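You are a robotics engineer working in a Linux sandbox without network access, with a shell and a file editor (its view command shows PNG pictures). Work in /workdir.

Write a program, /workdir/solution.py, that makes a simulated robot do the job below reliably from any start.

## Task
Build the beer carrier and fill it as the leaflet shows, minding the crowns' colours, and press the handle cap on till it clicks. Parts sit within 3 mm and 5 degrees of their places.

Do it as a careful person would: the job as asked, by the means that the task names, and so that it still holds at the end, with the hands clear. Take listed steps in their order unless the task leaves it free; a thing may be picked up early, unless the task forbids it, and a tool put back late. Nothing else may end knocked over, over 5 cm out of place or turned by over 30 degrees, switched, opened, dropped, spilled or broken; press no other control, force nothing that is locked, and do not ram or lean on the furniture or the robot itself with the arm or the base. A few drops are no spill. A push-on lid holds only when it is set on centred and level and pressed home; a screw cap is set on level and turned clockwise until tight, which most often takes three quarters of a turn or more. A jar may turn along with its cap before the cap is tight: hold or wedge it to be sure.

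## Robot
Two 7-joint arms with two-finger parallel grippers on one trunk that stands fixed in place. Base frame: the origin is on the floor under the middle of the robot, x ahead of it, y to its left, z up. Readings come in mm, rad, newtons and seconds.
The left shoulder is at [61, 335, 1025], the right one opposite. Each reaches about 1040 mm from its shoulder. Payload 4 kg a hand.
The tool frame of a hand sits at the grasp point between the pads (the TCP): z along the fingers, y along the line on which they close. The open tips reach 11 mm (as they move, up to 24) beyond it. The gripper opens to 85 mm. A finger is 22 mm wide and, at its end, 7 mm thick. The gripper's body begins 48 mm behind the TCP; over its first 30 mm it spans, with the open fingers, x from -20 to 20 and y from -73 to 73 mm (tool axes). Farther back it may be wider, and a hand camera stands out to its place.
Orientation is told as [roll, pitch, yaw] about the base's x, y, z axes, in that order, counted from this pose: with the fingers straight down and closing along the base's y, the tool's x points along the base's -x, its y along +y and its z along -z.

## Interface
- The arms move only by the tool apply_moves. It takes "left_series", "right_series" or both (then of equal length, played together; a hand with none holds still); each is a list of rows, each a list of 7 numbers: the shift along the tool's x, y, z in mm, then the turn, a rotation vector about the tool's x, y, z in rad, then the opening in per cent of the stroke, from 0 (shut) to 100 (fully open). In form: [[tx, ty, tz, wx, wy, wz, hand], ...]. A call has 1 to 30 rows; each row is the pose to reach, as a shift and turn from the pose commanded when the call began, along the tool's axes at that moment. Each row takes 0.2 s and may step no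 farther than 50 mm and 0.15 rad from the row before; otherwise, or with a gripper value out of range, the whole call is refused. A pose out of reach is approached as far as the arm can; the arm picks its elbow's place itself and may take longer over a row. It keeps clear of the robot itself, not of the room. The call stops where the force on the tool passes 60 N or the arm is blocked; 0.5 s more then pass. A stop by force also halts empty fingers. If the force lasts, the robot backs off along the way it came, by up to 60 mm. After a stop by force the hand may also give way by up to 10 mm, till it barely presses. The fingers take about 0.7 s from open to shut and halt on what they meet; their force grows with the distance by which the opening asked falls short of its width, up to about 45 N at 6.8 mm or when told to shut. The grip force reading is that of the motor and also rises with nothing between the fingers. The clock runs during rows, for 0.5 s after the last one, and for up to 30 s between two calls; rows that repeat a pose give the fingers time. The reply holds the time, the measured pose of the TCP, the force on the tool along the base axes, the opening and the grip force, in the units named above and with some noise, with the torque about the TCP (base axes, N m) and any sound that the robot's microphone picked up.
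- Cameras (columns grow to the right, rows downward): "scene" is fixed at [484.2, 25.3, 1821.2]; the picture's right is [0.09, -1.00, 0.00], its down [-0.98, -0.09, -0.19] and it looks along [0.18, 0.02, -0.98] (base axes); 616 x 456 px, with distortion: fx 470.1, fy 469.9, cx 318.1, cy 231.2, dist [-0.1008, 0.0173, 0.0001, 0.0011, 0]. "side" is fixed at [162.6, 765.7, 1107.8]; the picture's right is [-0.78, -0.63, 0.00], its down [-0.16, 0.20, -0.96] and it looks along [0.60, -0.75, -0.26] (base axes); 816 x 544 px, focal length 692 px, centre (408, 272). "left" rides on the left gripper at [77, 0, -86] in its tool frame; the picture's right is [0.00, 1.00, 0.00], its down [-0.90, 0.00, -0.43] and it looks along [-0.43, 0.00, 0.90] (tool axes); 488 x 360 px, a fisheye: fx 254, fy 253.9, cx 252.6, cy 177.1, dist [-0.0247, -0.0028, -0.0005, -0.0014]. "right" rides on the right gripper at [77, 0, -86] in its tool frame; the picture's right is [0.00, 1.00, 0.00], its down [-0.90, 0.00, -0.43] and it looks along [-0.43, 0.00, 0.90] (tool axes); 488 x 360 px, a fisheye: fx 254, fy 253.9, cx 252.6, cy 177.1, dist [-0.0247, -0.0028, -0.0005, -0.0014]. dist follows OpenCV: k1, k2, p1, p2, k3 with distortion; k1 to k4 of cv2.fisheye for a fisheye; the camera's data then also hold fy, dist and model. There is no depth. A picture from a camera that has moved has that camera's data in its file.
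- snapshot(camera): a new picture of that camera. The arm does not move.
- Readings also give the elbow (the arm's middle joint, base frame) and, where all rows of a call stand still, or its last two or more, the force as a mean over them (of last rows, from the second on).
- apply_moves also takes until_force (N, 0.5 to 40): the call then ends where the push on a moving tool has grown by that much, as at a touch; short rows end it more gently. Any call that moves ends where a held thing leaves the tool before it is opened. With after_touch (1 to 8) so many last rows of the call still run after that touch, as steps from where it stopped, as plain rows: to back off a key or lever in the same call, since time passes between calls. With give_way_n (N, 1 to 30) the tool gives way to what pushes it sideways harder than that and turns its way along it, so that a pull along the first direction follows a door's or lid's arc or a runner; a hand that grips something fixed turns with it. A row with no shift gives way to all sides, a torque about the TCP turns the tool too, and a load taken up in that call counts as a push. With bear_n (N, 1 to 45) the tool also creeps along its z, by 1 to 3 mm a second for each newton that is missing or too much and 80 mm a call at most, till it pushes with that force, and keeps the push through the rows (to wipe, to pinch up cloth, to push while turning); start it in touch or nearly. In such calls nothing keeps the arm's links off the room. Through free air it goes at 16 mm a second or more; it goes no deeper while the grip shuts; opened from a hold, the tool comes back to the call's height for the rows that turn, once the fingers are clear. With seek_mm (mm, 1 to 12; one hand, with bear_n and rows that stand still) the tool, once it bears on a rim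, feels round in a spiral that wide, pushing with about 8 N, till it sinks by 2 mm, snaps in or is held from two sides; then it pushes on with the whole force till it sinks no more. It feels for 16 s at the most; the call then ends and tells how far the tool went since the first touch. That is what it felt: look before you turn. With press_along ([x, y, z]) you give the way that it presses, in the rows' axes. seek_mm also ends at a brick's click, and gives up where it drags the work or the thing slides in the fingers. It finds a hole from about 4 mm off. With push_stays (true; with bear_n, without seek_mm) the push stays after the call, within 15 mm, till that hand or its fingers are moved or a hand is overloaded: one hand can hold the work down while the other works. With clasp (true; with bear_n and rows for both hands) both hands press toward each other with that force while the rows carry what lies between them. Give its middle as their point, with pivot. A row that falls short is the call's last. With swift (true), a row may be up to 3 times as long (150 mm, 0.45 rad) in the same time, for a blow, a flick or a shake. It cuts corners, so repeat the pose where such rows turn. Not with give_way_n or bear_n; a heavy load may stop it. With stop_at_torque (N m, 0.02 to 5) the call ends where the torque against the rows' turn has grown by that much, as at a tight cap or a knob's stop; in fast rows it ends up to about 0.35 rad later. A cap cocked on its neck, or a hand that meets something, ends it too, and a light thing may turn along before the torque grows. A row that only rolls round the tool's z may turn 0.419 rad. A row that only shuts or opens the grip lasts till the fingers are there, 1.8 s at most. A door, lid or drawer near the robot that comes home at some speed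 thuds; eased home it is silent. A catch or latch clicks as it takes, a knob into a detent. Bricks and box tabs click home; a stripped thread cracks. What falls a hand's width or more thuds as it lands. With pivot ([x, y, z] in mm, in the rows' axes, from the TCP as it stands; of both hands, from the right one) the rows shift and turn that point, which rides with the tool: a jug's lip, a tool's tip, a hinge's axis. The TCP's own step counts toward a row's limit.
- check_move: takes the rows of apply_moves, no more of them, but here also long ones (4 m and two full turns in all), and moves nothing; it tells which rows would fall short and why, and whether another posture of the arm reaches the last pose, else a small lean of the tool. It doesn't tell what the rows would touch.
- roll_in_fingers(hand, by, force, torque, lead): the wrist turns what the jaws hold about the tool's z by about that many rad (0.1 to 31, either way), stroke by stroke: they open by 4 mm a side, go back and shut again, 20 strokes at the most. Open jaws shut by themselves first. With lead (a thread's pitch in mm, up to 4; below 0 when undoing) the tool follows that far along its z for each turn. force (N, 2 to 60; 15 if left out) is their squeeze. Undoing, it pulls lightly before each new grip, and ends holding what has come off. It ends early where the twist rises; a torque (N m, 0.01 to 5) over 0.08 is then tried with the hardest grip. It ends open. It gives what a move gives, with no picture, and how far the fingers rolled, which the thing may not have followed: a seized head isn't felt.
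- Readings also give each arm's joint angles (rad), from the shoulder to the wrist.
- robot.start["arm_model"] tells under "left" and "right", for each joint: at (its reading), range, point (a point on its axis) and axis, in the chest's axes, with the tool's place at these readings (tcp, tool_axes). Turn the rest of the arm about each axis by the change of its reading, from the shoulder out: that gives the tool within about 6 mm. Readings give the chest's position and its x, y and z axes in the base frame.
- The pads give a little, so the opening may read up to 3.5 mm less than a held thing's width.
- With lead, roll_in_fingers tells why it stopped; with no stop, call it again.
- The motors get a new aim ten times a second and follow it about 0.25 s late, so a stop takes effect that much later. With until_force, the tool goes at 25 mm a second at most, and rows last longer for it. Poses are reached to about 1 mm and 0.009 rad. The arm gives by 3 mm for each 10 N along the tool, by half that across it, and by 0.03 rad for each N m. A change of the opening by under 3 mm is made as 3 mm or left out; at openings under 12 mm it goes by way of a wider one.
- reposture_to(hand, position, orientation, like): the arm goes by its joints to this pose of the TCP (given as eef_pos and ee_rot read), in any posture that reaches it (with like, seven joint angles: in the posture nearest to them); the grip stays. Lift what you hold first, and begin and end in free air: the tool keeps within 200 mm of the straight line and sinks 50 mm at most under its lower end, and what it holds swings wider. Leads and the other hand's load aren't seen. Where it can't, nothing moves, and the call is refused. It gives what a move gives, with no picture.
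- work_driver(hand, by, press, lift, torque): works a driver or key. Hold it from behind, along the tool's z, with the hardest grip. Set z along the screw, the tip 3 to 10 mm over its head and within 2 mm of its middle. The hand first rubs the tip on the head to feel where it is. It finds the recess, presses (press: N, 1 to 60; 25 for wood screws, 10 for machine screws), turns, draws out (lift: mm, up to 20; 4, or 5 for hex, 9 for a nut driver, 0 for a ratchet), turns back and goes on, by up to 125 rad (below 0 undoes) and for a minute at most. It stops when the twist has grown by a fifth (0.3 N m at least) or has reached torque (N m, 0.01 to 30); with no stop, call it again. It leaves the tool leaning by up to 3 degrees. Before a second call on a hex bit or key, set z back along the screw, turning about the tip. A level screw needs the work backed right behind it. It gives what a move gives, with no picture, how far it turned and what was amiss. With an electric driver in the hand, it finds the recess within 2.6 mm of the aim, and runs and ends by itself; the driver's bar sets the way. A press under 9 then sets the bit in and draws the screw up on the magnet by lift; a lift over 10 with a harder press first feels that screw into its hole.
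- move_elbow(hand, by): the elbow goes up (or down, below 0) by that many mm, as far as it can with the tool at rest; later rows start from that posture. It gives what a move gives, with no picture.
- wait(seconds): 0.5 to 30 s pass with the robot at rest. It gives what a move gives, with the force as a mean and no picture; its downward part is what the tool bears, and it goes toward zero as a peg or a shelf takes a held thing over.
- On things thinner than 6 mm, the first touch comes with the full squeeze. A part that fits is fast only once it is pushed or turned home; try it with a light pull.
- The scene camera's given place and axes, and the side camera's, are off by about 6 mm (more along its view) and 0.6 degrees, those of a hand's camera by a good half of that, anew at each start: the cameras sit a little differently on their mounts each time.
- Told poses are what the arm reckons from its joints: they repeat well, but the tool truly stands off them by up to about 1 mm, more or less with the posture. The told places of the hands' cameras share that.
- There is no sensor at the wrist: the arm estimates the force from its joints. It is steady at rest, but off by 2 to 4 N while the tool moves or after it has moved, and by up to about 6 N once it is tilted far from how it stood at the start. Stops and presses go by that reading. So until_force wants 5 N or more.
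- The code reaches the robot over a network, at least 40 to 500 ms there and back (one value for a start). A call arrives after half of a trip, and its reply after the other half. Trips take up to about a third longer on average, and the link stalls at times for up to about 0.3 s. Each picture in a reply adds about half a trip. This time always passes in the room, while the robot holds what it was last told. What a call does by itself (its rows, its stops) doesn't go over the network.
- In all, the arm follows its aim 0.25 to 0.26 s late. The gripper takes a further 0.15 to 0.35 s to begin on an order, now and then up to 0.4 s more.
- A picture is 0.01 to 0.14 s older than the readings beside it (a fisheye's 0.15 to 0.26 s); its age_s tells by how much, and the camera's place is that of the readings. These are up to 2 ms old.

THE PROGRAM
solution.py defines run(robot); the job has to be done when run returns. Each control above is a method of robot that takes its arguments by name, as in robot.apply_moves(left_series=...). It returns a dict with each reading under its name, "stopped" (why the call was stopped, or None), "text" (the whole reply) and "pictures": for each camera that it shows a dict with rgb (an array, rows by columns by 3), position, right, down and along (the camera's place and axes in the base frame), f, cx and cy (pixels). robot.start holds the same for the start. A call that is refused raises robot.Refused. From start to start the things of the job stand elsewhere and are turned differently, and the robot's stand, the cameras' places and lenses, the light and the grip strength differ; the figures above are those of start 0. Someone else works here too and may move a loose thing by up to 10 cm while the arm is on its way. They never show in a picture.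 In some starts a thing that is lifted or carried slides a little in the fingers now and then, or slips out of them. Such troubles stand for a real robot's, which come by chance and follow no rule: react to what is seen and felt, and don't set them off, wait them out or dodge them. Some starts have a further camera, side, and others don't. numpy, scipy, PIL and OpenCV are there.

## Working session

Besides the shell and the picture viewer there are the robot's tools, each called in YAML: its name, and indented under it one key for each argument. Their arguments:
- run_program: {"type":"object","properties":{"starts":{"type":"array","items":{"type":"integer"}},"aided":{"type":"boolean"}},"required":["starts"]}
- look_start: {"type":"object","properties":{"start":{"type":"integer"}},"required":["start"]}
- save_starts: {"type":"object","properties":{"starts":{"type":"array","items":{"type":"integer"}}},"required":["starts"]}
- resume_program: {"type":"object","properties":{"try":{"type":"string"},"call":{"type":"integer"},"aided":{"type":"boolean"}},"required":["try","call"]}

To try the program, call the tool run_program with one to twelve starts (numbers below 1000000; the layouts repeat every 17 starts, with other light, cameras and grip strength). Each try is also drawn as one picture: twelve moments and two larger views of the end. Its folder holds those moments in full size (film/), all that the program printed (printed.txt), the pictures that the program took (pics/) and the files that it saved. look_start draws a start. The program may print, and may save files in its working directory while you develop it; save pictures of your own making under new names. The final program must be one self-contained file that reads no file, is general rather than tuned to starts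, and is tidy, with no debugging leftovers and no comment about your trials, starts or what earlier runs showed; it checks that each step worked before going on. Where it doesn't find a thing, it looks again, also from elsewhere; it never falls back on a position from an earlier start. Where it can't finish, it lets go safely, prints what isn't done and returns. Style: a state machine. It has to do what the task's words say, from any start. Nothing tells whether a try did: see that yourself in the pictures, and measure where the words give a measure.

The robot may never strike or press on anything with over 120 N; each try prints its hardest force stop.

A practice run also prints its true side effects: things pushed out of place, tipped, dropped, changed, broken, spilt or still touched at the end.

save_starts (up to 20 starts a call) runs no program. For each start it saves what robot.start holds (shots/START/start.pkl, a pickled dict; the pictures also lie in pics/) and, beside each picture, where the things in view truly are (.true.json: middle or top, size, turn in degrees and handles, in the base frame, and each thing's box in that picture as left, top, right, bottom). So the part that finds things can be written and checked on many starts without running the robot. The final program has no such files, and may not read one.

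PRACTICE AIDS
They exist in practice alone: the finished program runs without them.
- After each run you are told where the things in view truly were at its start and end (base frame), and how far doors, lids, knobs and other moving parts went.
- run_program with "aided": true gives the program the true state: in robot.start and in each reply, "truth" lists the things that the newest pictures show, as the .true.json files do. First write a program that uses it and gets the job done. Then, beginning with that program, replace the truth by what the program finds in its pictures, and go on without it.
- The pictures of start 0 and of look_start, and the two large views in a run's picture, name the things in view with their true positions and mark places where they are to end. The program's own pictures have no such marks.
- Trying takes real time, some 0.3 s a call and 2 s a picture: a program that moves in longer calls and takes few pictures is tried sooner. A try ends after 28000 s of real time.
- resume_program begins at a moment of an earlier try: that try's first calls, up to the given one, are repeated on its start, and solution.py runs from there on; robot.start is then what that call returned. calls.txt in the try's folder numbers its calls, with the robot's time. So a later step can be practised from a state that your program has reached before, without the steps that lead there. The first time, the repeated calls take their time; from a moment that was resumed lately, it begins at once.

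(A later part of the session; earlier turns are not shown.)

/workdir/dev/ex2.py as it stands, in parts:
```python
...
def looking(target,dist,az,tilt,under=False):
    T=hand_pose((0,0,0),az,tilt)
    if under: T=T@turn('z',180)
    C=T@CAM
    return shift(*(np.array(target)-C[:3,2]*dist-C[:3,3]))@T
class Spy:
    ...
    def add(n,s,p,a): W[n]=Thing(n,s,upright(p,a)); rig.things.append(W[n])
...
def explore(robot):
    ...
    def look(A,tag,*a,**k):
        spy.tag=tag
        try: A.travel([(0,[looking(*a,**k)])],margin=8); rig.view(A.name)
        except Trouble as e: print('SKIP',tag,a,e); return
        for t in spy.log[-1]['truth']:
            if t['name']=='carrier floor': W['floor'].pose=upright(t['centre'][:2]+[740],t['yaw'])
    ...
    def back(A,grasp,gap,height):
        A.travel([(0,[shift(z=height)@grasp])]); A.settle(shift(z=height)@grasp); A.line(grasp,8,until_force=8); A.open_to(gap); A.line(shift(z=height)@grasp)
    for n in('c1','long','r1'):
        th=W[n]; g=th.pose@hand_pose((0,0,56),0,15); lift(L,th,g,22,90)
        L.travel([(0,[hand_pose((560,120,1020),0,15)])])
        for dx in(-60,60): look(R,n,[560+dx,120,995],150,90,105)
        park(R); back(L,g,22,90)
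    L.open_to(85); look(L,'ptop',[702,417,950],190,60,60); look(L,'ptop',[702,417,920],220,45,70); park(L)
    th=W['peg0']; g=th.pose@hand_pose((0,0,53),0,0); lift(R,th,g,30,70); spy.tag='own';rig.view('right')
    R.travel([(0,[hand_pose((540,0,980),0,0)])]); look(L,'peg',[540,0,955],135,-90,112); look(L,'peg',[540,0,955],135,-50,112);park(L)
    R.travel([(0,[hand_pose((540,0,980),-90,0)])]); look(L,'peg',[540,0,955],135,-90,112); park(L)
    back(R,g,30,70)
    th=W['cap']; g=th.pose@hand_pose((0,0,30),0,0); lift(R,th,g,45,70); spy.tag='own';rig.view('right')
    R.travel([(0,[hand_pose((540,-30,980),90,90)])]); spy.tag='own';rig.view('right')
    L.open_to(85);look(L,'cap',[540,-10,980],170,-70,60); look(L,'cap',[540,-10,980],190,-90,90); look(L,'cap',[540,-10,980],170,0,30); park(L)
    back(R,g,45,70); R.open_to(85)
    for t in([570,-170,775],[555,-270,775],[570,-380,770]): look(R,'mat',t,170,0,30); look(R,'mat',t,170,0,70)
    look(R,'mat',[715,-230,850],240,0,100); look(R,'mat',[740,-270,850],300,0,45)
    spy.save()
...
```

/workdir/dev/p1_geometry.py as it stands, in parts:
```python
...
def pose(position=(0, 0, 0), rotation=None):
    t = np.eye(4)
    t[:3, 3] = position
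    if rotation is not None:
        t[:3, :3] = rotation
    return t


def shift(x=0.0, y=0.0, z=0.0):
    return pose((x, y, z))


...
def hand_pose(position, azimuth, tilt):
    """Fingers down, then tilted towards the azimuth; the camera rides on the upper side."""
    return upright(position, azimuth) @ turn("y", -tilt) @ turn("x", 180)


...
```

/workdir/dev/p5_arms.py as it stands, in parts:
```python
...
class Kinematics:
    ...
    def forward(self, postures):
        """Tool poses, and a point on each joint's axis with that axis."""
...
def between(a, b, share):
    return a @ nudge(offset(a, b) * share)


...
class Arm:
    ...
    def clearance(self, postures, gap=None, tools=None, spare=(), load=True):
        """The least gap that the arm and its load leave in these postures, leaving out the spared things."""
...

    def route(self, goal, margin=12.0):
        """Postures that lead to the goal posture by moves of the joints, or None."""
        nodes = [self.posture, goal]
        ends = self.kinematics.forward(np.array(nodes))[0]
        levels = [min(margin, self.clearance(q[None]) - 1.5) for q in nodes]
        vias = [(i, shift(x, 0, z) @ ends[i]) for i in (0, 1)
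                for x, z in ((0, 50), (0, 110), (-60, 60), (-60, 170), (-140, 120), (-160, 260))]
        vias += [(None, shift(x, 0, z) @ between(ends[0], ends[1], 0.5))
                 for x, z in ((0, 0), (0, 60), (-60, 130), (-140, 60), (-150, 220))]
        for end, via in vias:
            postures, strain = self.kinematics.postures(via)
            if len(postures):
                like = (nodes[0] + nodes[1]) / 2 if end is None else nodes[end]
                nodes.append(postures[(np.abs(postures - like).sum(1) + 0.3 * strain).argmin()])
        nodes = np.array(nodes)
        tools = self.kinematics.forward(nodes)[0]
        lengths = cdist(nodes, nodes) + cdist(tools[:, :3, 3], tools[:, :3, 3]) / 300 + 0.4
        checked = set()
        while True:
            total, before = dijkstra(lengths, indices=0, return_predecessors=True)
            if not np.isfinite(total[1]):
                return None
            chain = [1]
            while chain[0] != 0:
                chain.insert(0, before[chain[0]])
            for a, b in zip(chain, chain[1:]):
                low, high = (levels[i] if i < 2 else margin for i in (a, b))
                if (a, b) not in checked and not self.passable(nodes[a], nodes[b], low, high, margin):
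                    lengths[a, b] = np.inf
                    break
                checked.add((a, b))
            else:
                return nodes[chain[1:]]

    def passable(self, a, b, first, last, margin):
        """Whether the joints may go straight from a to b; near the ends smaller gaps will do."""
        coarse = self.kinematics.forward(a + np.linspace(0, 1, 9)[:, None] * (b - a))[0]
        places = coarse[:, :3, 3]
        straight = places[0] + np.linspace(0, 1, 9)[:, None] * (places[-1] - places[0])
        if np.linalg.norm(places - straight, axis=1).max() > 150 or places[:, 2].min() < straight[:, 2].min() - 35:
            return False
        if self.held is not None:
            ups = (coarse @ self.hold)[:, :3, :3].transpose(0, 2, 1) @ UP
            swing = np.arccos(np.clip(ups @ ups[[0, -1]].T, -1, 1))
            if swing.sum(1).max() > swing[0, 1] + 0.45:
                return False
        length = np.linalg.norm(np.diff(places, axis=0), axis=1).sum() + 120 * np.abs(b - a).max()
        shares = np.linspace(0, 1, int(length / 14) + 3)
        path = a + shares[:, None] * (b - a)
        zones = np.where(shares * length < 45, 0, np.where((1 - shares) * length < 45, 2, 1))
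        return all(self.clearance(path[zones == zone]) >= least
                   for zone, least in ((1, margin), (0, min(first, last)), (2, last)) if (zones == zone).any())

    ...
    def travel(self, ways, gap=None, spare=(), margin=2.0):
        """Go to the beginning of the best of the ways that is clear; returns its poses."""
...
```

```bash
cd /workdir/dev && python3 - <<'EOF'
s=open('ex2.py').read()
s=s.replace("try: A.travel([(0,[looking(*a,**k)])],margin=8)","try: A.travel([(abs(da)/10+abs(dt)/10,[looking(a[0],a[1],a[2]+da,a[3]+dt,*a[4:])]) for da in(0,-15,15,-30,30) for dt in (0,-10,10)],margin=8)")
s=s.replace("g=th.pose@hand_pose((0,0,53),0,0)","g=th.pose@hand_pose((0,0,53),180,0)").replace("g=th.pose@hand_pose((0,0,30),0,0)","g=th.pose@hand_pose((0,0,30),180,0)")
s=s.replace("hand_pose((540,0,980),0,0)","hand_pose((540,0,980),180,0)")
open('ex2.py','w').write(s)
EOF
python3 ex2.py > /tmp/o.txt; grep -c . /tmp/o.txt; grep -e SKIP -e FAKE /tmp/o.txt; tail -2 /tmp/o.txt
```

```text
108
SKIP c1 ([620, 120, 995], 150, 90, 105) the right arm finds no clear way
SKIP long ([620, 120, 995], 150, 90, 105) the right arm finds no clear way
SKIP r1 ([620, 120, 995], 150, 90, 105) the right arm finds no clear way
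repos left 0.0 [523.18  20.04 924.14] F [0.0, 0.0, 0.0] gap 85.0 dq 0.00 e [ 0. -0. -0.]  0.0s
  snap 19 left pegTraceback (most recent call last):
  File "/workdir/dev/ex2.py", line 75, in <module>
    t=time.time(); explore(Fake(0)); print(time.time()-t)
                   ~~~~~~~^^^^^^^^^
  File "/workdir/dev/ex2.py", line 63, in explore
    R.travel([(0,[hand_pose((540,0,980),180,0)])]); look(L,'peg',[540,0,955],135,-90,112); look(L,'peg',[540,0,955],135,-50,112);park(L)
                                                                                                                                 ~~~~^^^
  File "/workdir/dev/ex2.py", line 46, in park
    def park(A): A.travel([(0,[hand_pose((450,330 if A is L else -330,1080),0,20)])])
                 ~~~~~~~~^^^^^^^^^^^^^^^^^^^^^^^^^^^^^^^^^^^^^^^^^^^^^^^^^^^^^^^^^^^^
  File "/workdir/dev/p5_arms.py", line 277, in travel
    raise Trouble(f"the {self.name} arm finds no clear way")
lib.Trouble: the left arm finds no clear way
```

```bash
cd /workdir/dev && python3 - <<'EOF'
s=open('p5_arms.py').read()
a=s.index("    def route("); b=s.index("    def passable")
s=s[:a]+'''    def route(self, goal, margin=12.0):
        """Postures that lead to the goal posture by moves of the joints, or None."""
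        nodes = [self.posture, goal]
        levels = [min(margin, self.clearance(q[None]) - 1.5) for q in nodes]
        if self.passable(*nodes, *levels, margin):
            return goal[None]
        nodes = np.array(nodes + [q for q in self.detours(*nodes) if self.clearance(q[None]) > margin])
        places = self.kinematics.forward(nodes)[0][:, :3, 3]
        lengths = cdist(nodes, nodes) + cdist(places, places) / 300 + 0.4
        lengths[0, 1] = np.inf
        checked = set()
        for _ in range(150):
            total, before = dijkstra(lengths, indices=0, return_predecessors=True)
            if not np.isfinite(total[1]):
                break
            chain = [1]
            while chain[0] != 0:
                chain.insert(0, before[chain[0]])
            for a, b in zip(chain, chain[1:]):
                first, last = (levels[i] if i < 2 else margin for i in (a, b))
                if (a, b) not in checked and not self.passable(nodes[a], nodes[b], first, last, margin):
                    lengths[a, b] = np.inf
                    break
                checked.add((a, b))
            else:
                return nodes[chain[1:]]
        return None

    def detours(self, first, last):
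        """Postures above, behind and between two others."""
        ends = self.kinematics.forward(np.array([first, last]))[0]
        vias = []
        for like, end in zip((first, last), ends):
            vias += [(like, shift(x, 0, z) @ end) for x, z in ((0, 50), (0, 110), (-60, 60), (-60, 170), (-150, 240))]
            vias += [(like, end @ shift(z=-70)), (like, shift(z=70) @ end @ shift(z=-120))]
        for share in (0.3, 0.5, 0.7):
            like = first + share * (last - first)
            middle = self.kinematics.forward(like[None])[0][0]
            middle[:3, 3] = between(*ends, share)[:3, 3]
            if self.held is not None:
                lean = np.cross(middle[:3, :3] @ between(*ends, share)[2, :3], UP)
                middle[:3, :3] = Rotation.from_rotvec(lean).as_matrix() @ middle[:3, :3]
            vias += [(like, shift(x, 0, z) @ middle) for x, z in ((0, 30), (-60, 120), (-150, 200))]
        for like, via in vias:
            postures, strain = self.kinematics.postures(via)
            if len(postures):
                yield postures[(np.abs(postures - like).sum(1) + 0.3 * strain).argmin()]

'''+s[b:]
open('p5_arms.py','w').write(s)
EOF
python3 ex2.py > /tmp/o.txt; grep -c . /tmp/o.txt; grep -e SKIP -e FAKE /tmp/o.txt; tail -2 /tmp/o.txt; cat > ../solution.py <<'EOF'
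import sys; sys.path.insert(0,'/workdir/dev')
from ex2 import explore
def run(robot): explore(robot)
EOF
```

```text
176
SKIP c1 ([620, 120, 995], 150, 90, 105) the right arm finds no clear way
SKIP long ([620, 120, 995], 150, 90, 105) the right arm finds no clear way
SKIP r1 ([620, 120, 995], 150, 90, 105) the right arm finds no clear way
  snap 33 right mat
6.065507173538208
/workdir/dev/ex2.py:75: UserWarning: Gimbal lock detected. Setting third angle to zero since it is not possible to uniquely determine all angles.
  t=time.time(); explore(Fake(0)); print(time.time()-t)
/workdir/dev/ex2.py:13: UserWarning: Gimbal lock detected. Setting third angle to zero since it is not possible to uniquely determine all angles.
  t=time.time(); r=getattr(s.r,n)(**k)
/workdir/dev/ex2.py:68: UserWarning: Gimbal lock detected. Setting third angle to zero since it is not possible to uniquely determine all angles.
  L.open_to(85);look(L,'cap',[540,-10,980],170,-70,60); look(L,'cap',[540,-10,980],190,-90,90); look(L,'cap',[540,-10,980],170,0,30); park(L)
```

run_program:
  starts: [0]
  aided: true

```text
start 0: the program ran to its end; ended at 542 s after 211 calls; force stops 0; side effects: none; picture: runs/005_start0/film.png
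truly, at the start (base frame, mm): carrier floor middle [673.0, 41.0, 752.0], turned -99.0 degrees; end panel middle [700.0, 459.0, 872.0], turned 3.0 degrees; end panel middle [702.0, 417.0, 872.0], turned 3.0 degrees; side rail middle [703.0, 375.0, 779.0], turned 3.0 degrees; side rail middle [705.0, 336.0, 779.0], turned 3.0 degrees; long divider middle [707.0, 297.0, 779.0], turned 3.0 degrees; cross divider middle [709.0, 258.0, 779.0], turned 3.0 degrees; cross divider middle [710.0, 219.0, 779.0], turned 3.0 degrees; locking peg middle [633.0, -166.0, 772.0], turned -94.0 degrees; locking peg middle [630.0, -218.0, 772.0], turned -94.0 degrees; locking peg middle [627.0, -270.0, 772.0], turned -94.0 degrees; locking peg middle [623.0, -322.0, 772.0], turned -94.0 degrees; stout beer bottle middle [720.0, -187.0, 834.0], turned -144.0 degrees; pale beer bottle middle [714.0, -277.0, 834.0], turned -119.0 degrees; amber beer bottle middle [708.0, -366.0, 834.0], turned -94.0 degrees; pale beer bottle middle [808.0, -193.0, 834.0], turned -69.0 degrees
truly, at the end (base frame, mm): carrier floor middle [673.0, 41.0, 752.0], turned -99.0 degrees; end panel middle [700.0, 459.0, 872.0], turned 3.0 degrees; end panel middle [702.0, 417.0, 872.0], turned 3.0 degrees; side rail middle [703.0, 375.0, 779.0], turned 3.0 degrees; side rail middle [705.0, 336.0, 779.0], turned 3.0 degrees; long divider middle [707.0, 297.0, 779.0], turned 3.0 degrees; cross divider middle [709.0, 258.0, 779.0], turned 3.0 degrees; cross divider middle [710.0, 219.0, 779.0], turned 3.0 degrees; locking peg middle [633.0, -167.0, 772.0], turned -94.0 degrees; locking peg middle [630.0, -218.0, 772.0], turned -94.0 degrees; locking peg middle [627.0, -270.0, 772.0], turned -94.0 degrees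; locking peg middle [623.0, -322.0, 772.0], turned -94.0 degrees; stout beer bottle middle [720.0, -187.0, 834.0], turned -144.0 degrees; pale beer bottle middle [714.0, -277.0, 834.0], turned -119.0 degrees; amber beer bottle middle [708.0, -366.0, 834.0], turned -94.0 degrees; pale beer bottle middle [808.0, -193.0, 834.0], turned -69.0 degrees
ight 451.0 [ 619.4 -374.8  849.2] F [-1.9, 0.1, 0.9] gap 30.1 rows 1  0.9s
apply right 453.0 [ 620.6 -375.1  849. ] F [-0.6, 1.0, 0.5] gap 30.1 rows 1  1.2s
apply right 456.4 [ 619.9 -374.5  779.4] F [-2.2, 0.6, 6.1] gap 30.1 rows 9  4.9s
apply right 457.9 [ 619.7 -374.5  778.3] F [-1.1, 1.0, 3.8] gap 44.8 rows 2  1.7s
apply right 459.2 [ 620.3 -375.   849.7] F [-1.8, 0.8, 0.6] gap 44.8 rows 3  1.0s
apply right 460.9 [ 620.3 -375.1  849.6] F [-1.8, 0.8, 0.6] gap 84.8 rows 2  1.1s
repos right 468.2 [ 533.2 -169.9  831.3] F [0.1, 0.6, 3.2] gap 84.8 dq 0.02 e [ 0.13  0.1  -0.21]  4.9s
  snap 20 right mat
repos right 471.6 [ 533.4 -170.1  881.2] F [1.2, 1.4, 1.1] gap 84.8 dq 0.02 e [ 0.56  0.01 -0.15]  1.3s
repos right 476.2 [ 515.3 -158.   835.3] F [-2.5, 1.7, 2.2] gap 84.8 dq 0.01 e [ 0.13  0.33 -0.29]  2.8s
repos right 480.7 [ 507.6 -153.   904.8] F [1.6, 0.8, 0.5] gap 84.8 dq 0.02 e [0.01 0.28 0.25]  3.3s
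repos right 482.4 [ 507.8 -153.1  794.7] F [0.7, 1.2, 1.2] gap 84.8 dq 0.03 e [0.21 0.18 0.15]  1.2s
  snap 21 right mat
repos right 486.8 [ 510.6 -187.6  836.2] F [-0.9, 0.9, 2.6] gap 84.8 dq 0.01 e [0.   0.16 0.32]  2.3s
repos right 490.2 [ 517.6 -270.1  831.6] F [0.8, 2.4, 1.8] gap 84.8 dq 0.01 e [-0.47 -0.1   0.09]  2.4s
  snap 22 right mat
repos right 494.5 [ 504.6 -247.5  835.6] F [-0.4, 0.4, 0.9] gap 84.8 dq 0.04 e [-0.06 -0.11 -0.12]  2.5s
repos right 497.4 [ 498.9 -237.8  794.4] F [1.5, -2.0, 1.6] gap 84.8 dq 0.02 e [-0.15 -0.1  -0.15]  2.2s
  snap 23 right mat
repos right 500.1 [ 499.1 -238.7  845. ] F [0.9, 0.5, -0.6] gap 84.8 dq 0.02 e [ 0.13 -0.14  0.34]  1.0s
repos right 507.1 [ 522.9 -337.9  846.7] F [0.2, 0.8, 2.0] gap 84.8 dq 0.07 e [ 0.06 -0.33 -0.25]  4.3s
repos right 509.1 [ 533.3 -380.3  827.1] F [-0.2, 1.6, 1.9] gap 84.8 dq 0.08 e [ 0.23 -0.3   0.59]  1.5s
  snap 24 right mat
repos right 519.8 [ 523.4 -363.7  837.9] F [-0.5, 2.0, 2.1] gap 84.8 dq 0.00 e [ 0.04  0.25 -0.21]  7.0s
repos right 524.3 [ 513.7 -347.5  789.4] F [1.8, -0.9, 2.0] gap 84.8 dq 0.03 e [-0.35  0.2  -0.15]  3.2s
  snap 25 right mat
repos right 527.2 [ 547.6 -288.5  851.6] F [-0.1, -0.6, 0.0] gap 84.8 dq 0.01 e [-0.12  0.34 -0.05]  1.0s
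SKIP mat ([715, -230, 850], 240, 0, 100) reposture_to was refused: it found no way there; nothing moved
repos right 530.2 [ 577.  -283.3  931.9] F [2.1, -0.2, 0.3] gap 84.8 dq 0.01 e [ 0.05 -0.58  0.48]  1.9s
repos right 540.4 [ 646.3 -269.5 1017.2] F [-0.8, 0.6, 1.2] gap 84.8 dq 0.05 e [-0.08  0.5  -0.39]  6.5s
  snap 26 right mat
```

```bash
cd /workdir; ls runs; grep -v '  snap' runs/005_start0/printed.txt | cut -c1-150 | head -70
```

```text
002_start0
003_start0
004_start0
005_start0
repos left 8.0 [ 449.9  330.2 1079.9] F [0.5, -0.6, -1.0] gap 85.1 dq 0.07 e [-0.1  0.2 -0.1]  5.1s
repos right 16.1 [ 449.9 -330.  1079.8] F [-1.2, -0.2, 0.2] gap 85.1 dq 0.01 e [-0.1  0.  -0.2]  5.4s
repos left 19.3 [642.1  40.9 908.9] F [-0.5, -1.0, 0.2] gap 85.1 dq 0.03 e [ 0.12 -0.1  -0.6 ]  2.2s
repos left 24.9 [627.4  95.  861.2] F [-1.0, -0.3, 1.2] gap 85.1 dq 0.02 e [-0.42  0.16 -0.39]  2.7s
repos left 31.2 [653.1  46.  919.5] F [0.5, -0.8, 0.2] gap 85.1 dq 0.02 e [ 0.22 -0.23 -0.14]  3.2s
repos left 33.8 [663.5  24.9 901.8] F [-0.2, -0.9, -1.7] gap 85.1 dq 0.04 e [-0.08  0.22  0.11]  2.0s
repos left 48.3 [630.4  41.3 876. ] F [-2.1, -0.2, -0.7] gap 85.1 dq 0.06 e [0.3  0.3  0.15]  8.5s
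repos left 64.1 [658.5  81.4 876.6] F [-0.1, 0.1, -0.4] gap 85.1 dq 0.05 e [0.17 0.08 0.75]  10.4s
repos left 70.8 [614.2  52.7 863. ] F [-0.7, 0.1, -0.1] gap 85.1 dq 0.01 e [-0.3  -0.75 -0.43]  3.6s
repos left 73.9 [595.8  41.1 814.8] F [0.6, -1.4, 1.0] gap 85.1 dq 0.02 e [ 0.01  0.1  -0.41]  2.5s
repos left 81.6 [ 450.2  330.4 1080.1] F [-0.9, -1.1, -0.6] gap 85.1 dq 0.13 e [0.2 0.4 0.1]  4.4s
repos right 85.0 [642.   41.1 909.4] F [-0.9, -0.1, 2.3] gap 85.1 dq 0.03 e [ 0.02  0.1  -0.1 ]  2.7s
repos right 90.7 [628.2 -13.2 861.5] F [-1.4, 0.5, 2.6] gap 85.1 dq 0.02 e [ 0.38 -0.36 -0.09]  3.1s
repos right 96.8 [650.   34.2 919.4] F [1.5, 1.1, -0.5] gap 85.1 dq 0.01 e [-0.23  0.08 -0.2 ]  3.0s
repos right 99.5 [659.9  54.2 902. ] F [1.7, -1.3, 1.2] gap 85.1 dq 0.02 e [ 0.22 -0.12  0.31]  2.0s
repos right 113.1 [630.2  41.3 875.7] F [-0.2, 0.4, 1.3] gap 85.1 dq 0.05 e [ 0.1   0.3  -0.15]  7.9s
repos right 129.1 [658.1   0.8 876.1] F [0.0, 0.4, -1.4] gap 85.1 dq 0.05 e [-0.23  0.12  0.25]  9.6s
repos right 134.6 [639.8  11.8 887.5] F [-1.0, 0.8, 2.4] gap 85.1 dq 0.00 e [-0.14 -0.44 -0.67]  2.7s
repos right 139.9 [596.1  40.7 814.7] F [0.0, 0.3, -0.6] gap 85.1 dq 0.02 e [ 0.31 -0.3  -0.51]  3.5s
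repos right 146.1 [ 493.5 -219.  1030.8] F [2.3, 1.9, -0.6] gap 85.1 dq 0.08 e [-0.36 -0.39  0.05]  3.2s
repos right 148.6 [ 450.3 -330.2 1080. ] F [0.1, 2.0, -0.5] gap 85.1 dq 0.09 e [ 0.3 -0.2  0. ]  1.7s
apply left 150.5 [ 450.4  330.2 1080. ] F [0.4, 0.5, 0.6] gap 22.4 rows 2  1.5s
repos left 154.2 [710.4 219.3 896.1] F [-0.5, -0.3, -1.6] gap 22.4 dq 0.01 e [0.4 0.3 1.1]  2.5s
apply left 156.3 [710.5 218.5 804.8] F [-0.4, -0.1, -0.7] gap 22.4 rows 4  1.5s
apply left 158.0 [709.8 218.5 803.6] F [0.5, 0.0, 0.3] gap 6.1 rows 2  2.6s
apply left 160.0 [709.8 219.3 895.5] F [-0.3, -0.2, -1.5] gap 6.1 rows 7  3.4s
repos left 162.0 [ 559.8  119.7 1019.9] F [-0.2, -0.6, -1.1] gap 6.1 dq 0.01 e [-0.2 -0.3 -0.1]  2.9s
repos right 167.5 [ 469.5 -123.7 1051.4] F [0.8, -1.6, 2.2] gap 85.1 dq 0.06 e [-0.39  0.39 -0.06]  7.4s
SKIP c1 ([500, 120, 995], 150, 90, 105) reposture_to was refused: it found no way there; nothing moved
SKIP c1 ([620, 120, 995], 150, 90, 105) the right arm finds no clear way
repos right 172.2 [ 450.1 -330.5 1080.1] F [0.6, -0.6, -0.4] gap 85.1 dq 0.14 e [ 0.1 -0.5  0.1]  5.6s
repos left 174.1 [710.5 219.5 894.7] F [-1.7, 0.2, -0.7] gap 6.1 dq 0.02 e [ 0.5  0.5 -0.3]  2.6s
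apply left 176.1 [709.6 219.  894.2] F [-0.7, 0.8, -0.1] gap 6.1 rows 1  1.1s
apply left 178.1 [710.3 219.1 895.3] F [-0.2, -0.4, -0.7] gap 6.1 rows 1  1.3s
apply left 180.1 [710.4 219.1 894.9] F [-0.8, 0.1, -1.0] gap 6.1 rows 1  1.0s
apply left 184.3 [709.9 218.8 816.5] F [0.5, -0.4, -1.0] gap 6.1 rows 12 stopped in row 12 (left hand): the force on the tool changed by as much as wa
   | stopped in row 12 (left hand): the force on the tool changed by as much as was asked; the commanded pose now lies on the row's line, as far along
apply left 185.8 [709.9 218.5 817.3] F [1.3, 0.1, -0.3] gap 22.1 rows 2  2.1s
apply left 187.3 [709.2 218.2 895.1] F [-0.2, -0.1, -1.4] gap 22.1 rows 4  2.2s
apply left 188.3 [709.5 218.3 894.8] F [-0.2, -0.2, -1.0] gap 22.1 rows 2  1.2s
repos left 190.4 [707.4 296.4 894.5] F [-0.8, -0.8, -0.4] gap 22.1 dq 0.01 e [ 0.4 -0.6 -0.5]  1.2s
apply left 191.8 [706.7 296.8 806. ] F [0.4, -0.7, -0.2] gap 22.1 rows 4  1.2s
apply left 193.3 [706.7 297.2 805.9] F [0.1, -0.3, -0.6] gap 6.1 rows 2  1.8s
apply left 195.8 [707.  297.8 894.7] F [-0.8, 0.1, -2.2] gap 6.1 rows 6  3.2s
repos left 197.9 [ 559.7  119.8 1019.9] F [-0.2, 0.9, -1.7] gap 6.1 dq 0.01 e [-0.3 -0.2 -0.1]  2.3s
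repos right 203.7 [ 469.5 -124.6 1051.7] F [-0.6, -0.7, 1.1] gap 85.1 dq 0.09 e [-0.23 -0.11  0.38]  5.7s
SKIP long ([500, 120, 995], 150, 90, 105) reposture_to was refused: it found no way there; nothing moved
SKIP long ([620, 120, 995], 150, 90, 105) the right arm finds no clear way
repos right 208.6 [ 450.2 -329.2 1080.2] F [0.5, 0.2, 0.6] gap 85.1 dq 0.18 e [0.2 0.8 0.2]  4.8s
repos left 210.7 [707.2 297.2 893.9] F [-0.5, 1.1, -0.1] gap 6.1 dq 0.01 e [ 0.2  0.2 -1.1]  2.6s
apply left 212.7 [707.3 297.3 895.3] F [-0.6, 0.9, -0.4] gap 6.1 rows 1  0.9s
apply left 214.7 [706.9 296.3 894.7] F [0.3, 0.8, -0.4] gap 6.1 rows 1  0.9s
apply left 216.8 [706.7 297.6 895. ] F [-0.2, 0.0, -0.6] gap 6.1 rows 1  1.0s
apply left 221.2 [707.  296.5 805.8] F [-1.4, -0.1, 3.5] gap 6.1 rows 12  4.8s
apply left 222.6 [707.1 296.5 804.7] F [-0.1, 0.7, -0.3] gap 22.1 rows 2  2.3s
apply left 224.2 [706.6 297.6 895.5] F [1.2, -0.7, -0.9] gap 22.1 rows 4  1.6s
apply left 225.2 [706.9 297.5 895. ] F [1.3, -0.7, -0.7] gap 22.1 rows 2  0.6s
repos left 226.3 [705.3 335.9 895.4] F [0.1, -0.8, -1.2] gap 22.1 dq 0.01 e [ 0.3 -0.1  0.4]  0.7s
apply left 227.7 [705.4 335.8 804.9] F [-0.7, 0.1, -0.5] gap 22.1 rows 4  0.9s
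apply left 229.4 [705.1 335.7 804.6] F [-0.9, -0.1, -0.1] gap 6.1 rows 2  1.9s
apply left 231.6 [704.6 336.2 895.5] F [-1.6, 0.3, -1.9] gap 6.1 rows 7  2.8s
repos left 233.8 [ 559.9  119.3 1020.4] F [1.3, 1.2, -0.8] gap 6.1 dq 0.02 e [-0.1 -0.7  0.4]  2.2s
repos right 240.6 [ 477.   -45.4 1033.2] F [-0.2, -1.1, 0.5] gap 85.1 dq 0.04 e [ 0.06 -0.32 -0.12]  6.6s
SKIP r1 ([500, 120, 995], 150, 90, 105) reposture_to was refused: it found no way there; nothing moved
SKIP r1 ([620, 120, 995], 150, 90, 105) the right arm finds no clear way
repos right 247.0 [ 450.  -330.4 1079.9] F [0.3, 1.1, -0.2] gap 85.1 dq 0.04 e [ 0.  -0.4 -0.1]  6.1s
repos left 249.2 [705.4 336.4 894.6] F [0.1, 0.2, -0.8] gap 6.1 dq 0.01 e [ 0.4  0.4 -0.4]  2.7s
apply left 251.2 [705.1 335.6 894.8] F [0.3, 0.2, -0.8] gap 6.1 rows 1  0.8s
apply left 253.1 [705.3 336.  895.7] F [0.9, 0.5, -0.3] gap 6.1 rows 1  0.9s
apply left 255.1 [704.  335.9 894.3] F [0.0, 0.6, -0.5] gap 6.1 rows 1  0.9s
```

```bash
cd /workdir; ls; ls dev runs; wc -l dev/*.py; cat dev/p0_head.py dev/p1_geometry.py dev/p2_solids.py
```

```text
dev
pics
runs
shots
solution.py
start0
v
dev:
__pycache__
ex.py
ex2.py
fake.py
geo.py
kin.py
lib.py
lm.py
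log.pkl
mont.py
mounts0.pkl
ortho.py
p0_head.py
p1_geometry.py
p2_solids.py
p3_models.py
p4_fitting.py
p5_arms.py
t1.py
t2.py
t3.py

runs:
002_start0
003_start0
004_start0
005_start0
   46 dev/ex.py
   75 dev/ex2.py
   27 dev/fake.py
   42 dev/geo.py
   44 dev/kin.py
   47 dev/lib.py
   10 dev/lm.py
   12 dev/mont.py
   14 dev/ortho.py
   11 dev/p0_head.py
  113 dev/p1_geometry.py
  168 dev/p2_solids.py
   87 dev/p3_models.py
  171 dev/p4_fitting.py
  354 dev/p5_arms.py
   14 dev/t1.py
    8 dev/t2.py
   15 dev/t3.py
 1258 total
"""Builds the beer carrier, fills it as the leaflet shows and presses the handle's cap on."""

import functools
import itertools
import math

import cv2
import numpy as np
from scipy.sparse.csgraph import dijkstra
from scipy.spatial.distance import cdist
from scipy.spatial.transform import Rotation
# ----------------------------------------------------------------------------
# Poses (4 x 4 matrices, mm) and cameras
# ----------------------------------------------------------------------------

TOOL_AT_REST = np.diag([-1.0, 1.0, -1.0])
UP = np.array([0.0, 0.0, 1.0])


def pose(position=(0, 0, 0), rotation=None):
    t = np.eye(4)
    t[:3, 3] = position
    if rotation is not None:
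        t[:3, :3] = rotation
    return t


def shift(x=0.0, y=0.0, z=0.0):
    return pose((x, y, z))


def turn(axis, degrees):
    return pose(rotation=Rotation.from_euler(axis, degrees, degrees=True).as_matrix())


def inverse(t):
    return pose(-t[:3, :3].T @ t[:3, 3], t[:3, :3].T)


def apply(t, points):
    return np.asarray(points, float) @ t[:3, :3].T + t[:3, 3]


def nudge(six):
    """The pose for a shift and a rotation vector."""
    return pose(six[:3], Rotation.from_rotvec(six[3:]).as_matrix())


def offset(a, b):
    """Shift and rotation vector that lead from pose a to pose b, in a's axes."""
    t = inverse(a) @ b
    return np.r_[t[:3, 3], Rotation.from_matrix(t[:3, :3]).as_rotvec()]


def heading(t):
    """Direction of the pose's x axis seen from above, in degrees."""
    return math.degrees(math.atan2(t[1, 0], t[0, 0]))


def upright(position, degrees):
    return shift(*position) @ turn("z", degrees)


def wrap(degrees, period=360.0):
    return (degrees + period / 2) % period - period / 2


def unit(v):
    return v / np.maximum(np.linalg.norm(v, axis=-1, keepdims=True), 1e-9)


def hand_pose(position, azimuth, tilt):
    """Fingers down, then tilted towards the azimuth; the camera rides on the upper side."""
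    return upright(position, azimuth) @ turn("y", -tilt) @ turn("x", 180)


class View:
    """A picture and the camera that took it."""

    def __init__(self, name, picture, mount=None):
        axes = np.array([picture["right"], picture["down"], picture["along"]], float).T
        self.name = name
        self.told = pose(picture["position"], Rotation.from_matrix(axes).as_matrix())
        self.pose = self.told if mount is None else self.told @ mount
        self.focal = np.array([picture["f"], picture.get("fy", picture["f"])], float)
        self.centre = np.array([picture["cx"], picture["cy"]], float)
        self.fisheye = picture.get("model") == "fisheye"
        self.dist = np.r_[np.asarray(picture.get("dist", []), float), np.zeros(5)][:5]
        self.image = np.asarray(picture["rgb"], np.float32)
        self.hands = []

    def pixels(self, local):
        """Pixels of points given in the camera's own axes."""
        k = self.dist
        if self.fisheye:
            r = np.hypot(local[..., 0], local[..., 1]) + 1e-9
            a = np.minimum(np.arctan2(r, local[..., 2]), 1.45)
            a2 = a * a
            bent = a * (1 + a2 * (k[0] + a2 * (k[1] + a2 * (k[2] + a2 * k[3]))))
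            flat = local[..., :2] * (bent / r)[..., None]
        else:
            depth = np.maximum(local[..., 2], 1.0)
            x, y = np.clip(local[..., 0] / depth, -1.5, 1.5), np.clip(local[..., 1] / depth, -1.5, 1.5)
            r2 = x * x + y * y
            gain = 1 + r2 * (k[0] + r2 * (k[1] + r2 * k[4]))
            flat = np.stack([x * gain + 2 * k[2] * x * y + k[3] * (r2 + 2 * x * x),
                             y * gain + 2 * k[3] * x * y + k[2] * (r2 + 2 * y * y)], -1)
        return flat * self.focal + self.centre

    def project(self, points):
        return self.pixels(apply(inverse(self.pose), points))

    def shows(self, pixels, margin=3.0):
        height, width = self.image.shape[:2]
        inside = ((pixels >= margin) & (pixels <= np.array([width, height]) - 1 - margin)).all(-1)
        if self.fisheye:
            inside &= np.linalg.norm((pixels - self.centre) / self.focal, axis=-1) < 1.02
        return inside

    def colours(self, pixels):
        """The picture sampled at a two-dimensional array of pixels."""
        grid = pixels.astype(np.float32)
        return cv2.remap(self.image, grid[..., 0], grid[..., 1], cv2.INTER_CUBIC,
                         borderMode=cv2.BORDER_REPLICATE)
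# ----------------------------------------------------------------------------
# Solids: every thing is a union of extruded outlines
# ----------------------------------------------------------------------------

ALONG_Z = np.eye(3)
ALONG_Y = np.array([[1.0, 0, 0], [0, 0, -1], [0, 1, 0]])
ALONG_X = np.array([[0.0, 0, 1], [1, 0, 0], [0, 1, 0]])


class Prism:
    """An outline with holes, extruded from low to high. Its axes map (u, v, depth) to the solid's."""

    def __init__(self, outline, low, high, axes=ALONG_Z, holes=(), drawn=True):
        self.rings = [self.wound(outline, 1)] + [self.wound(hole, -1) for hole in holes]
        self.low, self.high, self.axes, self.drawn = low, high, axes, drawn
        self.starts = np.vstack(self.rings)
        self.sides = np.vstack([np.roll(ring, -1, 0) - ring for ring in self.rings])
        self.box = np.array([np.r_[self.starts.min(0), low], np.r_[self.starts.max(0), high]])

    @staticmethod
    def wound(ring, sense):
        ring = np.array(ring, float)
        following = np.roll(ring, -1, 0)
        area = np.sum(ring[:, 0] * following[:, 1] - ring[:, 1] * following[:, 0])
        return ring if area * sense > 0 else ring[::-1]

    def encloses(self, flat):
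        rel = flat[:, None] - self.starts
        spans = (rel[..., 1] < 0) != (rel[..., 1] < self.sides[:, 1])
        left = (self.sides[:, 0] * rel[..., 1] - self.sides[:, 1] * rel[..., 0]) * self.sides[:, 1] > 0
        return (spans & left).sum(1) % 2 == 1

    def distance(self, points):
        """Signed distance of points, below zero inside."""
        local = points @ self.axes
        rel = local[:, None, :2] - self.starts
        along = np.clip((rel * self.sides).sum(-1) / (self.sides ** 2).sum(-1), 0, 1)
        across = np.linalg.norm(rel - along[..., None] * self.sides, axis=-1).min(1)
        across[self.encloses(local[:, :2])] *= -1
        deep = np.maximum(self.low - local[:, 2], local[:, 2] - self.high)
        outside = np.hypot(np.maximum(across, 0), np.maximum(deep, 0))
        return outside + np.minimum(np.maximum(across, deep), 0)

    def blocks(self, points, eye):
        """Which sight lines from the points to the eye pass through the prism."""
        local = points @ self.axes
        ray = eye @ self.axes - local
        ray[np.abs(ray) < 1e-6] = 1e-6
        limits = (self.box[:, None] - local) / ray
        enter = np.maximum(limits.min(0).max(1), 0)
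        leave = np.minimum(limits.max(0).min(1), 1)
        hit = leave > enter
        if hit.any():
            first = local[hit, :2] + ray[hit, :2] * enter[hit, None]
            way = ray[hit, :2] * (leave - enter)[hit, None]
            rel = self.starts - first[:, None]
            det = way[:, None, 0] * self.sides[:, 1] - way[:, None, 1] * self.sides[:, 0]
            det[np.abs(det) < 1e-9] = 1e-9
            on_way = (rel[..., 0] * self.sides[:, 1] - rel[..., 1] * self.sides[:, 0]) / det
            on_side = (rel[..., 0] * way[:, None, 1] - rel[..., 1] * way[:, None, 0]) / det
            crosses = ((on_way > 0) & (on_way < 1) & (on_side >= 0) & (on_side <= 1)).any(1)
            hit[hit] = crosses | self.encloses(first + way / 2)
        return hit

    def edges(self, spacing):
        """Rows of point, direction, both faces' normals and whether the edge is sharp."""
        rows = []

        def add(a, b, first, second, sharp):
            length = np.linalg.norm(b - a)
            trim = 1.0 if length > 4.5 else 0.0
            count = int(max(1, round((length - 2 * trim) / (spacing if length > 25 else spacing / 2))))
            for s in trim + (np.arange(count) + 0.5) * (length - 2 * trim) / count:
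                rows.append(np.r_[a + (b - a) * s / length, (b - a) / length, first, second, sharp])

        for ring in self.rings:
            sides = unit(np.roll(ring, -1, 0) - ring)
            normals = np.c_[sides[:, 1], -sides[:, 0], np.zeros(len(ring))]
            for i, corner in enumerate(ring):
                following = ring[(i + 1) % len(ring)]
                add(np.r_[corner, self.low], np.r_[following, self.low], normals[i], -UP, 1)
                add(np.r_[corner, self.high], np.r_[following, self.high], normals[i], UP, 1)
                add(np.r_[corner, self.low], np.r_[corner, self.high], normals[i - 1], normals[i],
                    normals[i - 1] @ normals[i] < 0.5)
        rows = np.array(rows)
        rows[:, :12] = (rows[:, :12].reshape(-1, 3) @ self.axes.T).reshape(-1, 12)
        return rows


class Solid:
    def __init__(self, prisms, spacing=4.0):
        self.prisms, self.spacing = prisms, spacing
        corners = np.vstack([p.box @ p.axes.T for p in prisms])
        self.box = np.array([corners.min(0), corners.max(0)])

    def edges(self):
        """Edge samples, without the seams where two prisms join."""
        rows = np.vstack([p.edges(self.spacing) for p in self.prisms if p.drawn])
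        keep = np.ones(len(rows), bool)
        for sense in (1, -1):
            beside = rows[:, :3] + 0.2 * sense * (rows[:, 6:9] - rows[:, 9:12])
            beside += 0.02 * (rows[:, 6:9] + rows[:, 9:12]) * (rows[:, 12:] == 0)
            for prism in self.prisms:
                own = np.abs(prism.distance(rows[:, :3])) < 1e-6
                flat = np.abs((rows[:, 6:9] * rows[:, 9:12]).sum(1)) < 1e-6
                keep &= ~((prism.distance(beside) < -0.1) & (flat | ~own) & ~self.hollow(prism, rows))
        return rows[keep]

    def skin(self):
        """A few points that stand for the solid where it is carried."""
        points = np.vstack([p.edges(10.0)[:, :3] for p in self.prisms])
        return points[np.unique(np.floor(points / 9), axis=0, return_index=True)[1]]

    @staticmethod
    def hollow(prism, rows):
        """Edges in an inner corner of the prism itself."""
        own = np.abs(prism.distance(rows[:, :3])) < 1e-6
        inner = np.ones(len(rows), bool)
        for sense in (1, -1):
            inner &= prism.distance(rows[:, :3] + 0.2 * sense * (rows[:, 6:9] - rows[:, 9:12])) < -0.1
        return own & inner

    def distance(self, points):
        return np.min([p.distance(points) for p in self.prisms], 0)

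    def blocks(self, points, eye):
        hit = np.zeros(len(points), bool)
        for prism in self.prisms:
            hit |= prism.blocks(points, eye)
        return hit


class Thing:
    """A solid at a pose."""

    def __init__(self, name, solid, place):
        self.name, self.solid, self.pose = name, solid, place

    def blocks(self, points, eye):
        back = inverse(self.pose)
        return self.solid.blocks(apply(back, points), apply(back, eye))

    def clearance(self, balls, within=30.0):
        """The least gap to any of the balls (rows of centre and radius), told up to a limit."""
        local = apply(inverse(self.pose), balls[:, :3])
        box = self.solid.box
        rough = np.linalg.norm(np.maximum(np.maximum(box[0] - local, local - box[1]), 0), axis=1) - balls[:, 3]
        near = rough < within
        return min(within, (self.solid.distance(local[near]) - balls[near, 3]).min()) if near.any() else within


def rectangle(u0, u1, v0, v1):
    return [(u0, v0), (u1, v0), (u1, v1), (u0, v1)]


def circle(radius, u=0.0, v=0.0, corners=32):
    angles = np.arange(corners) * 2 * np.pi / corners
    return np.c_[u + radius * np.cos(angles), v + radius * np.sin(angles)]


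def mirrored(half):
    return list(half) + [(-u, v) for u, v in reversed(half) if u != 0]


def block(x0, x1, y0, y1, z0, z1, drawn=True):
    return Prism(rectangle(x0, x1, y0, y1), z0, z1, drawn=drawn)
```

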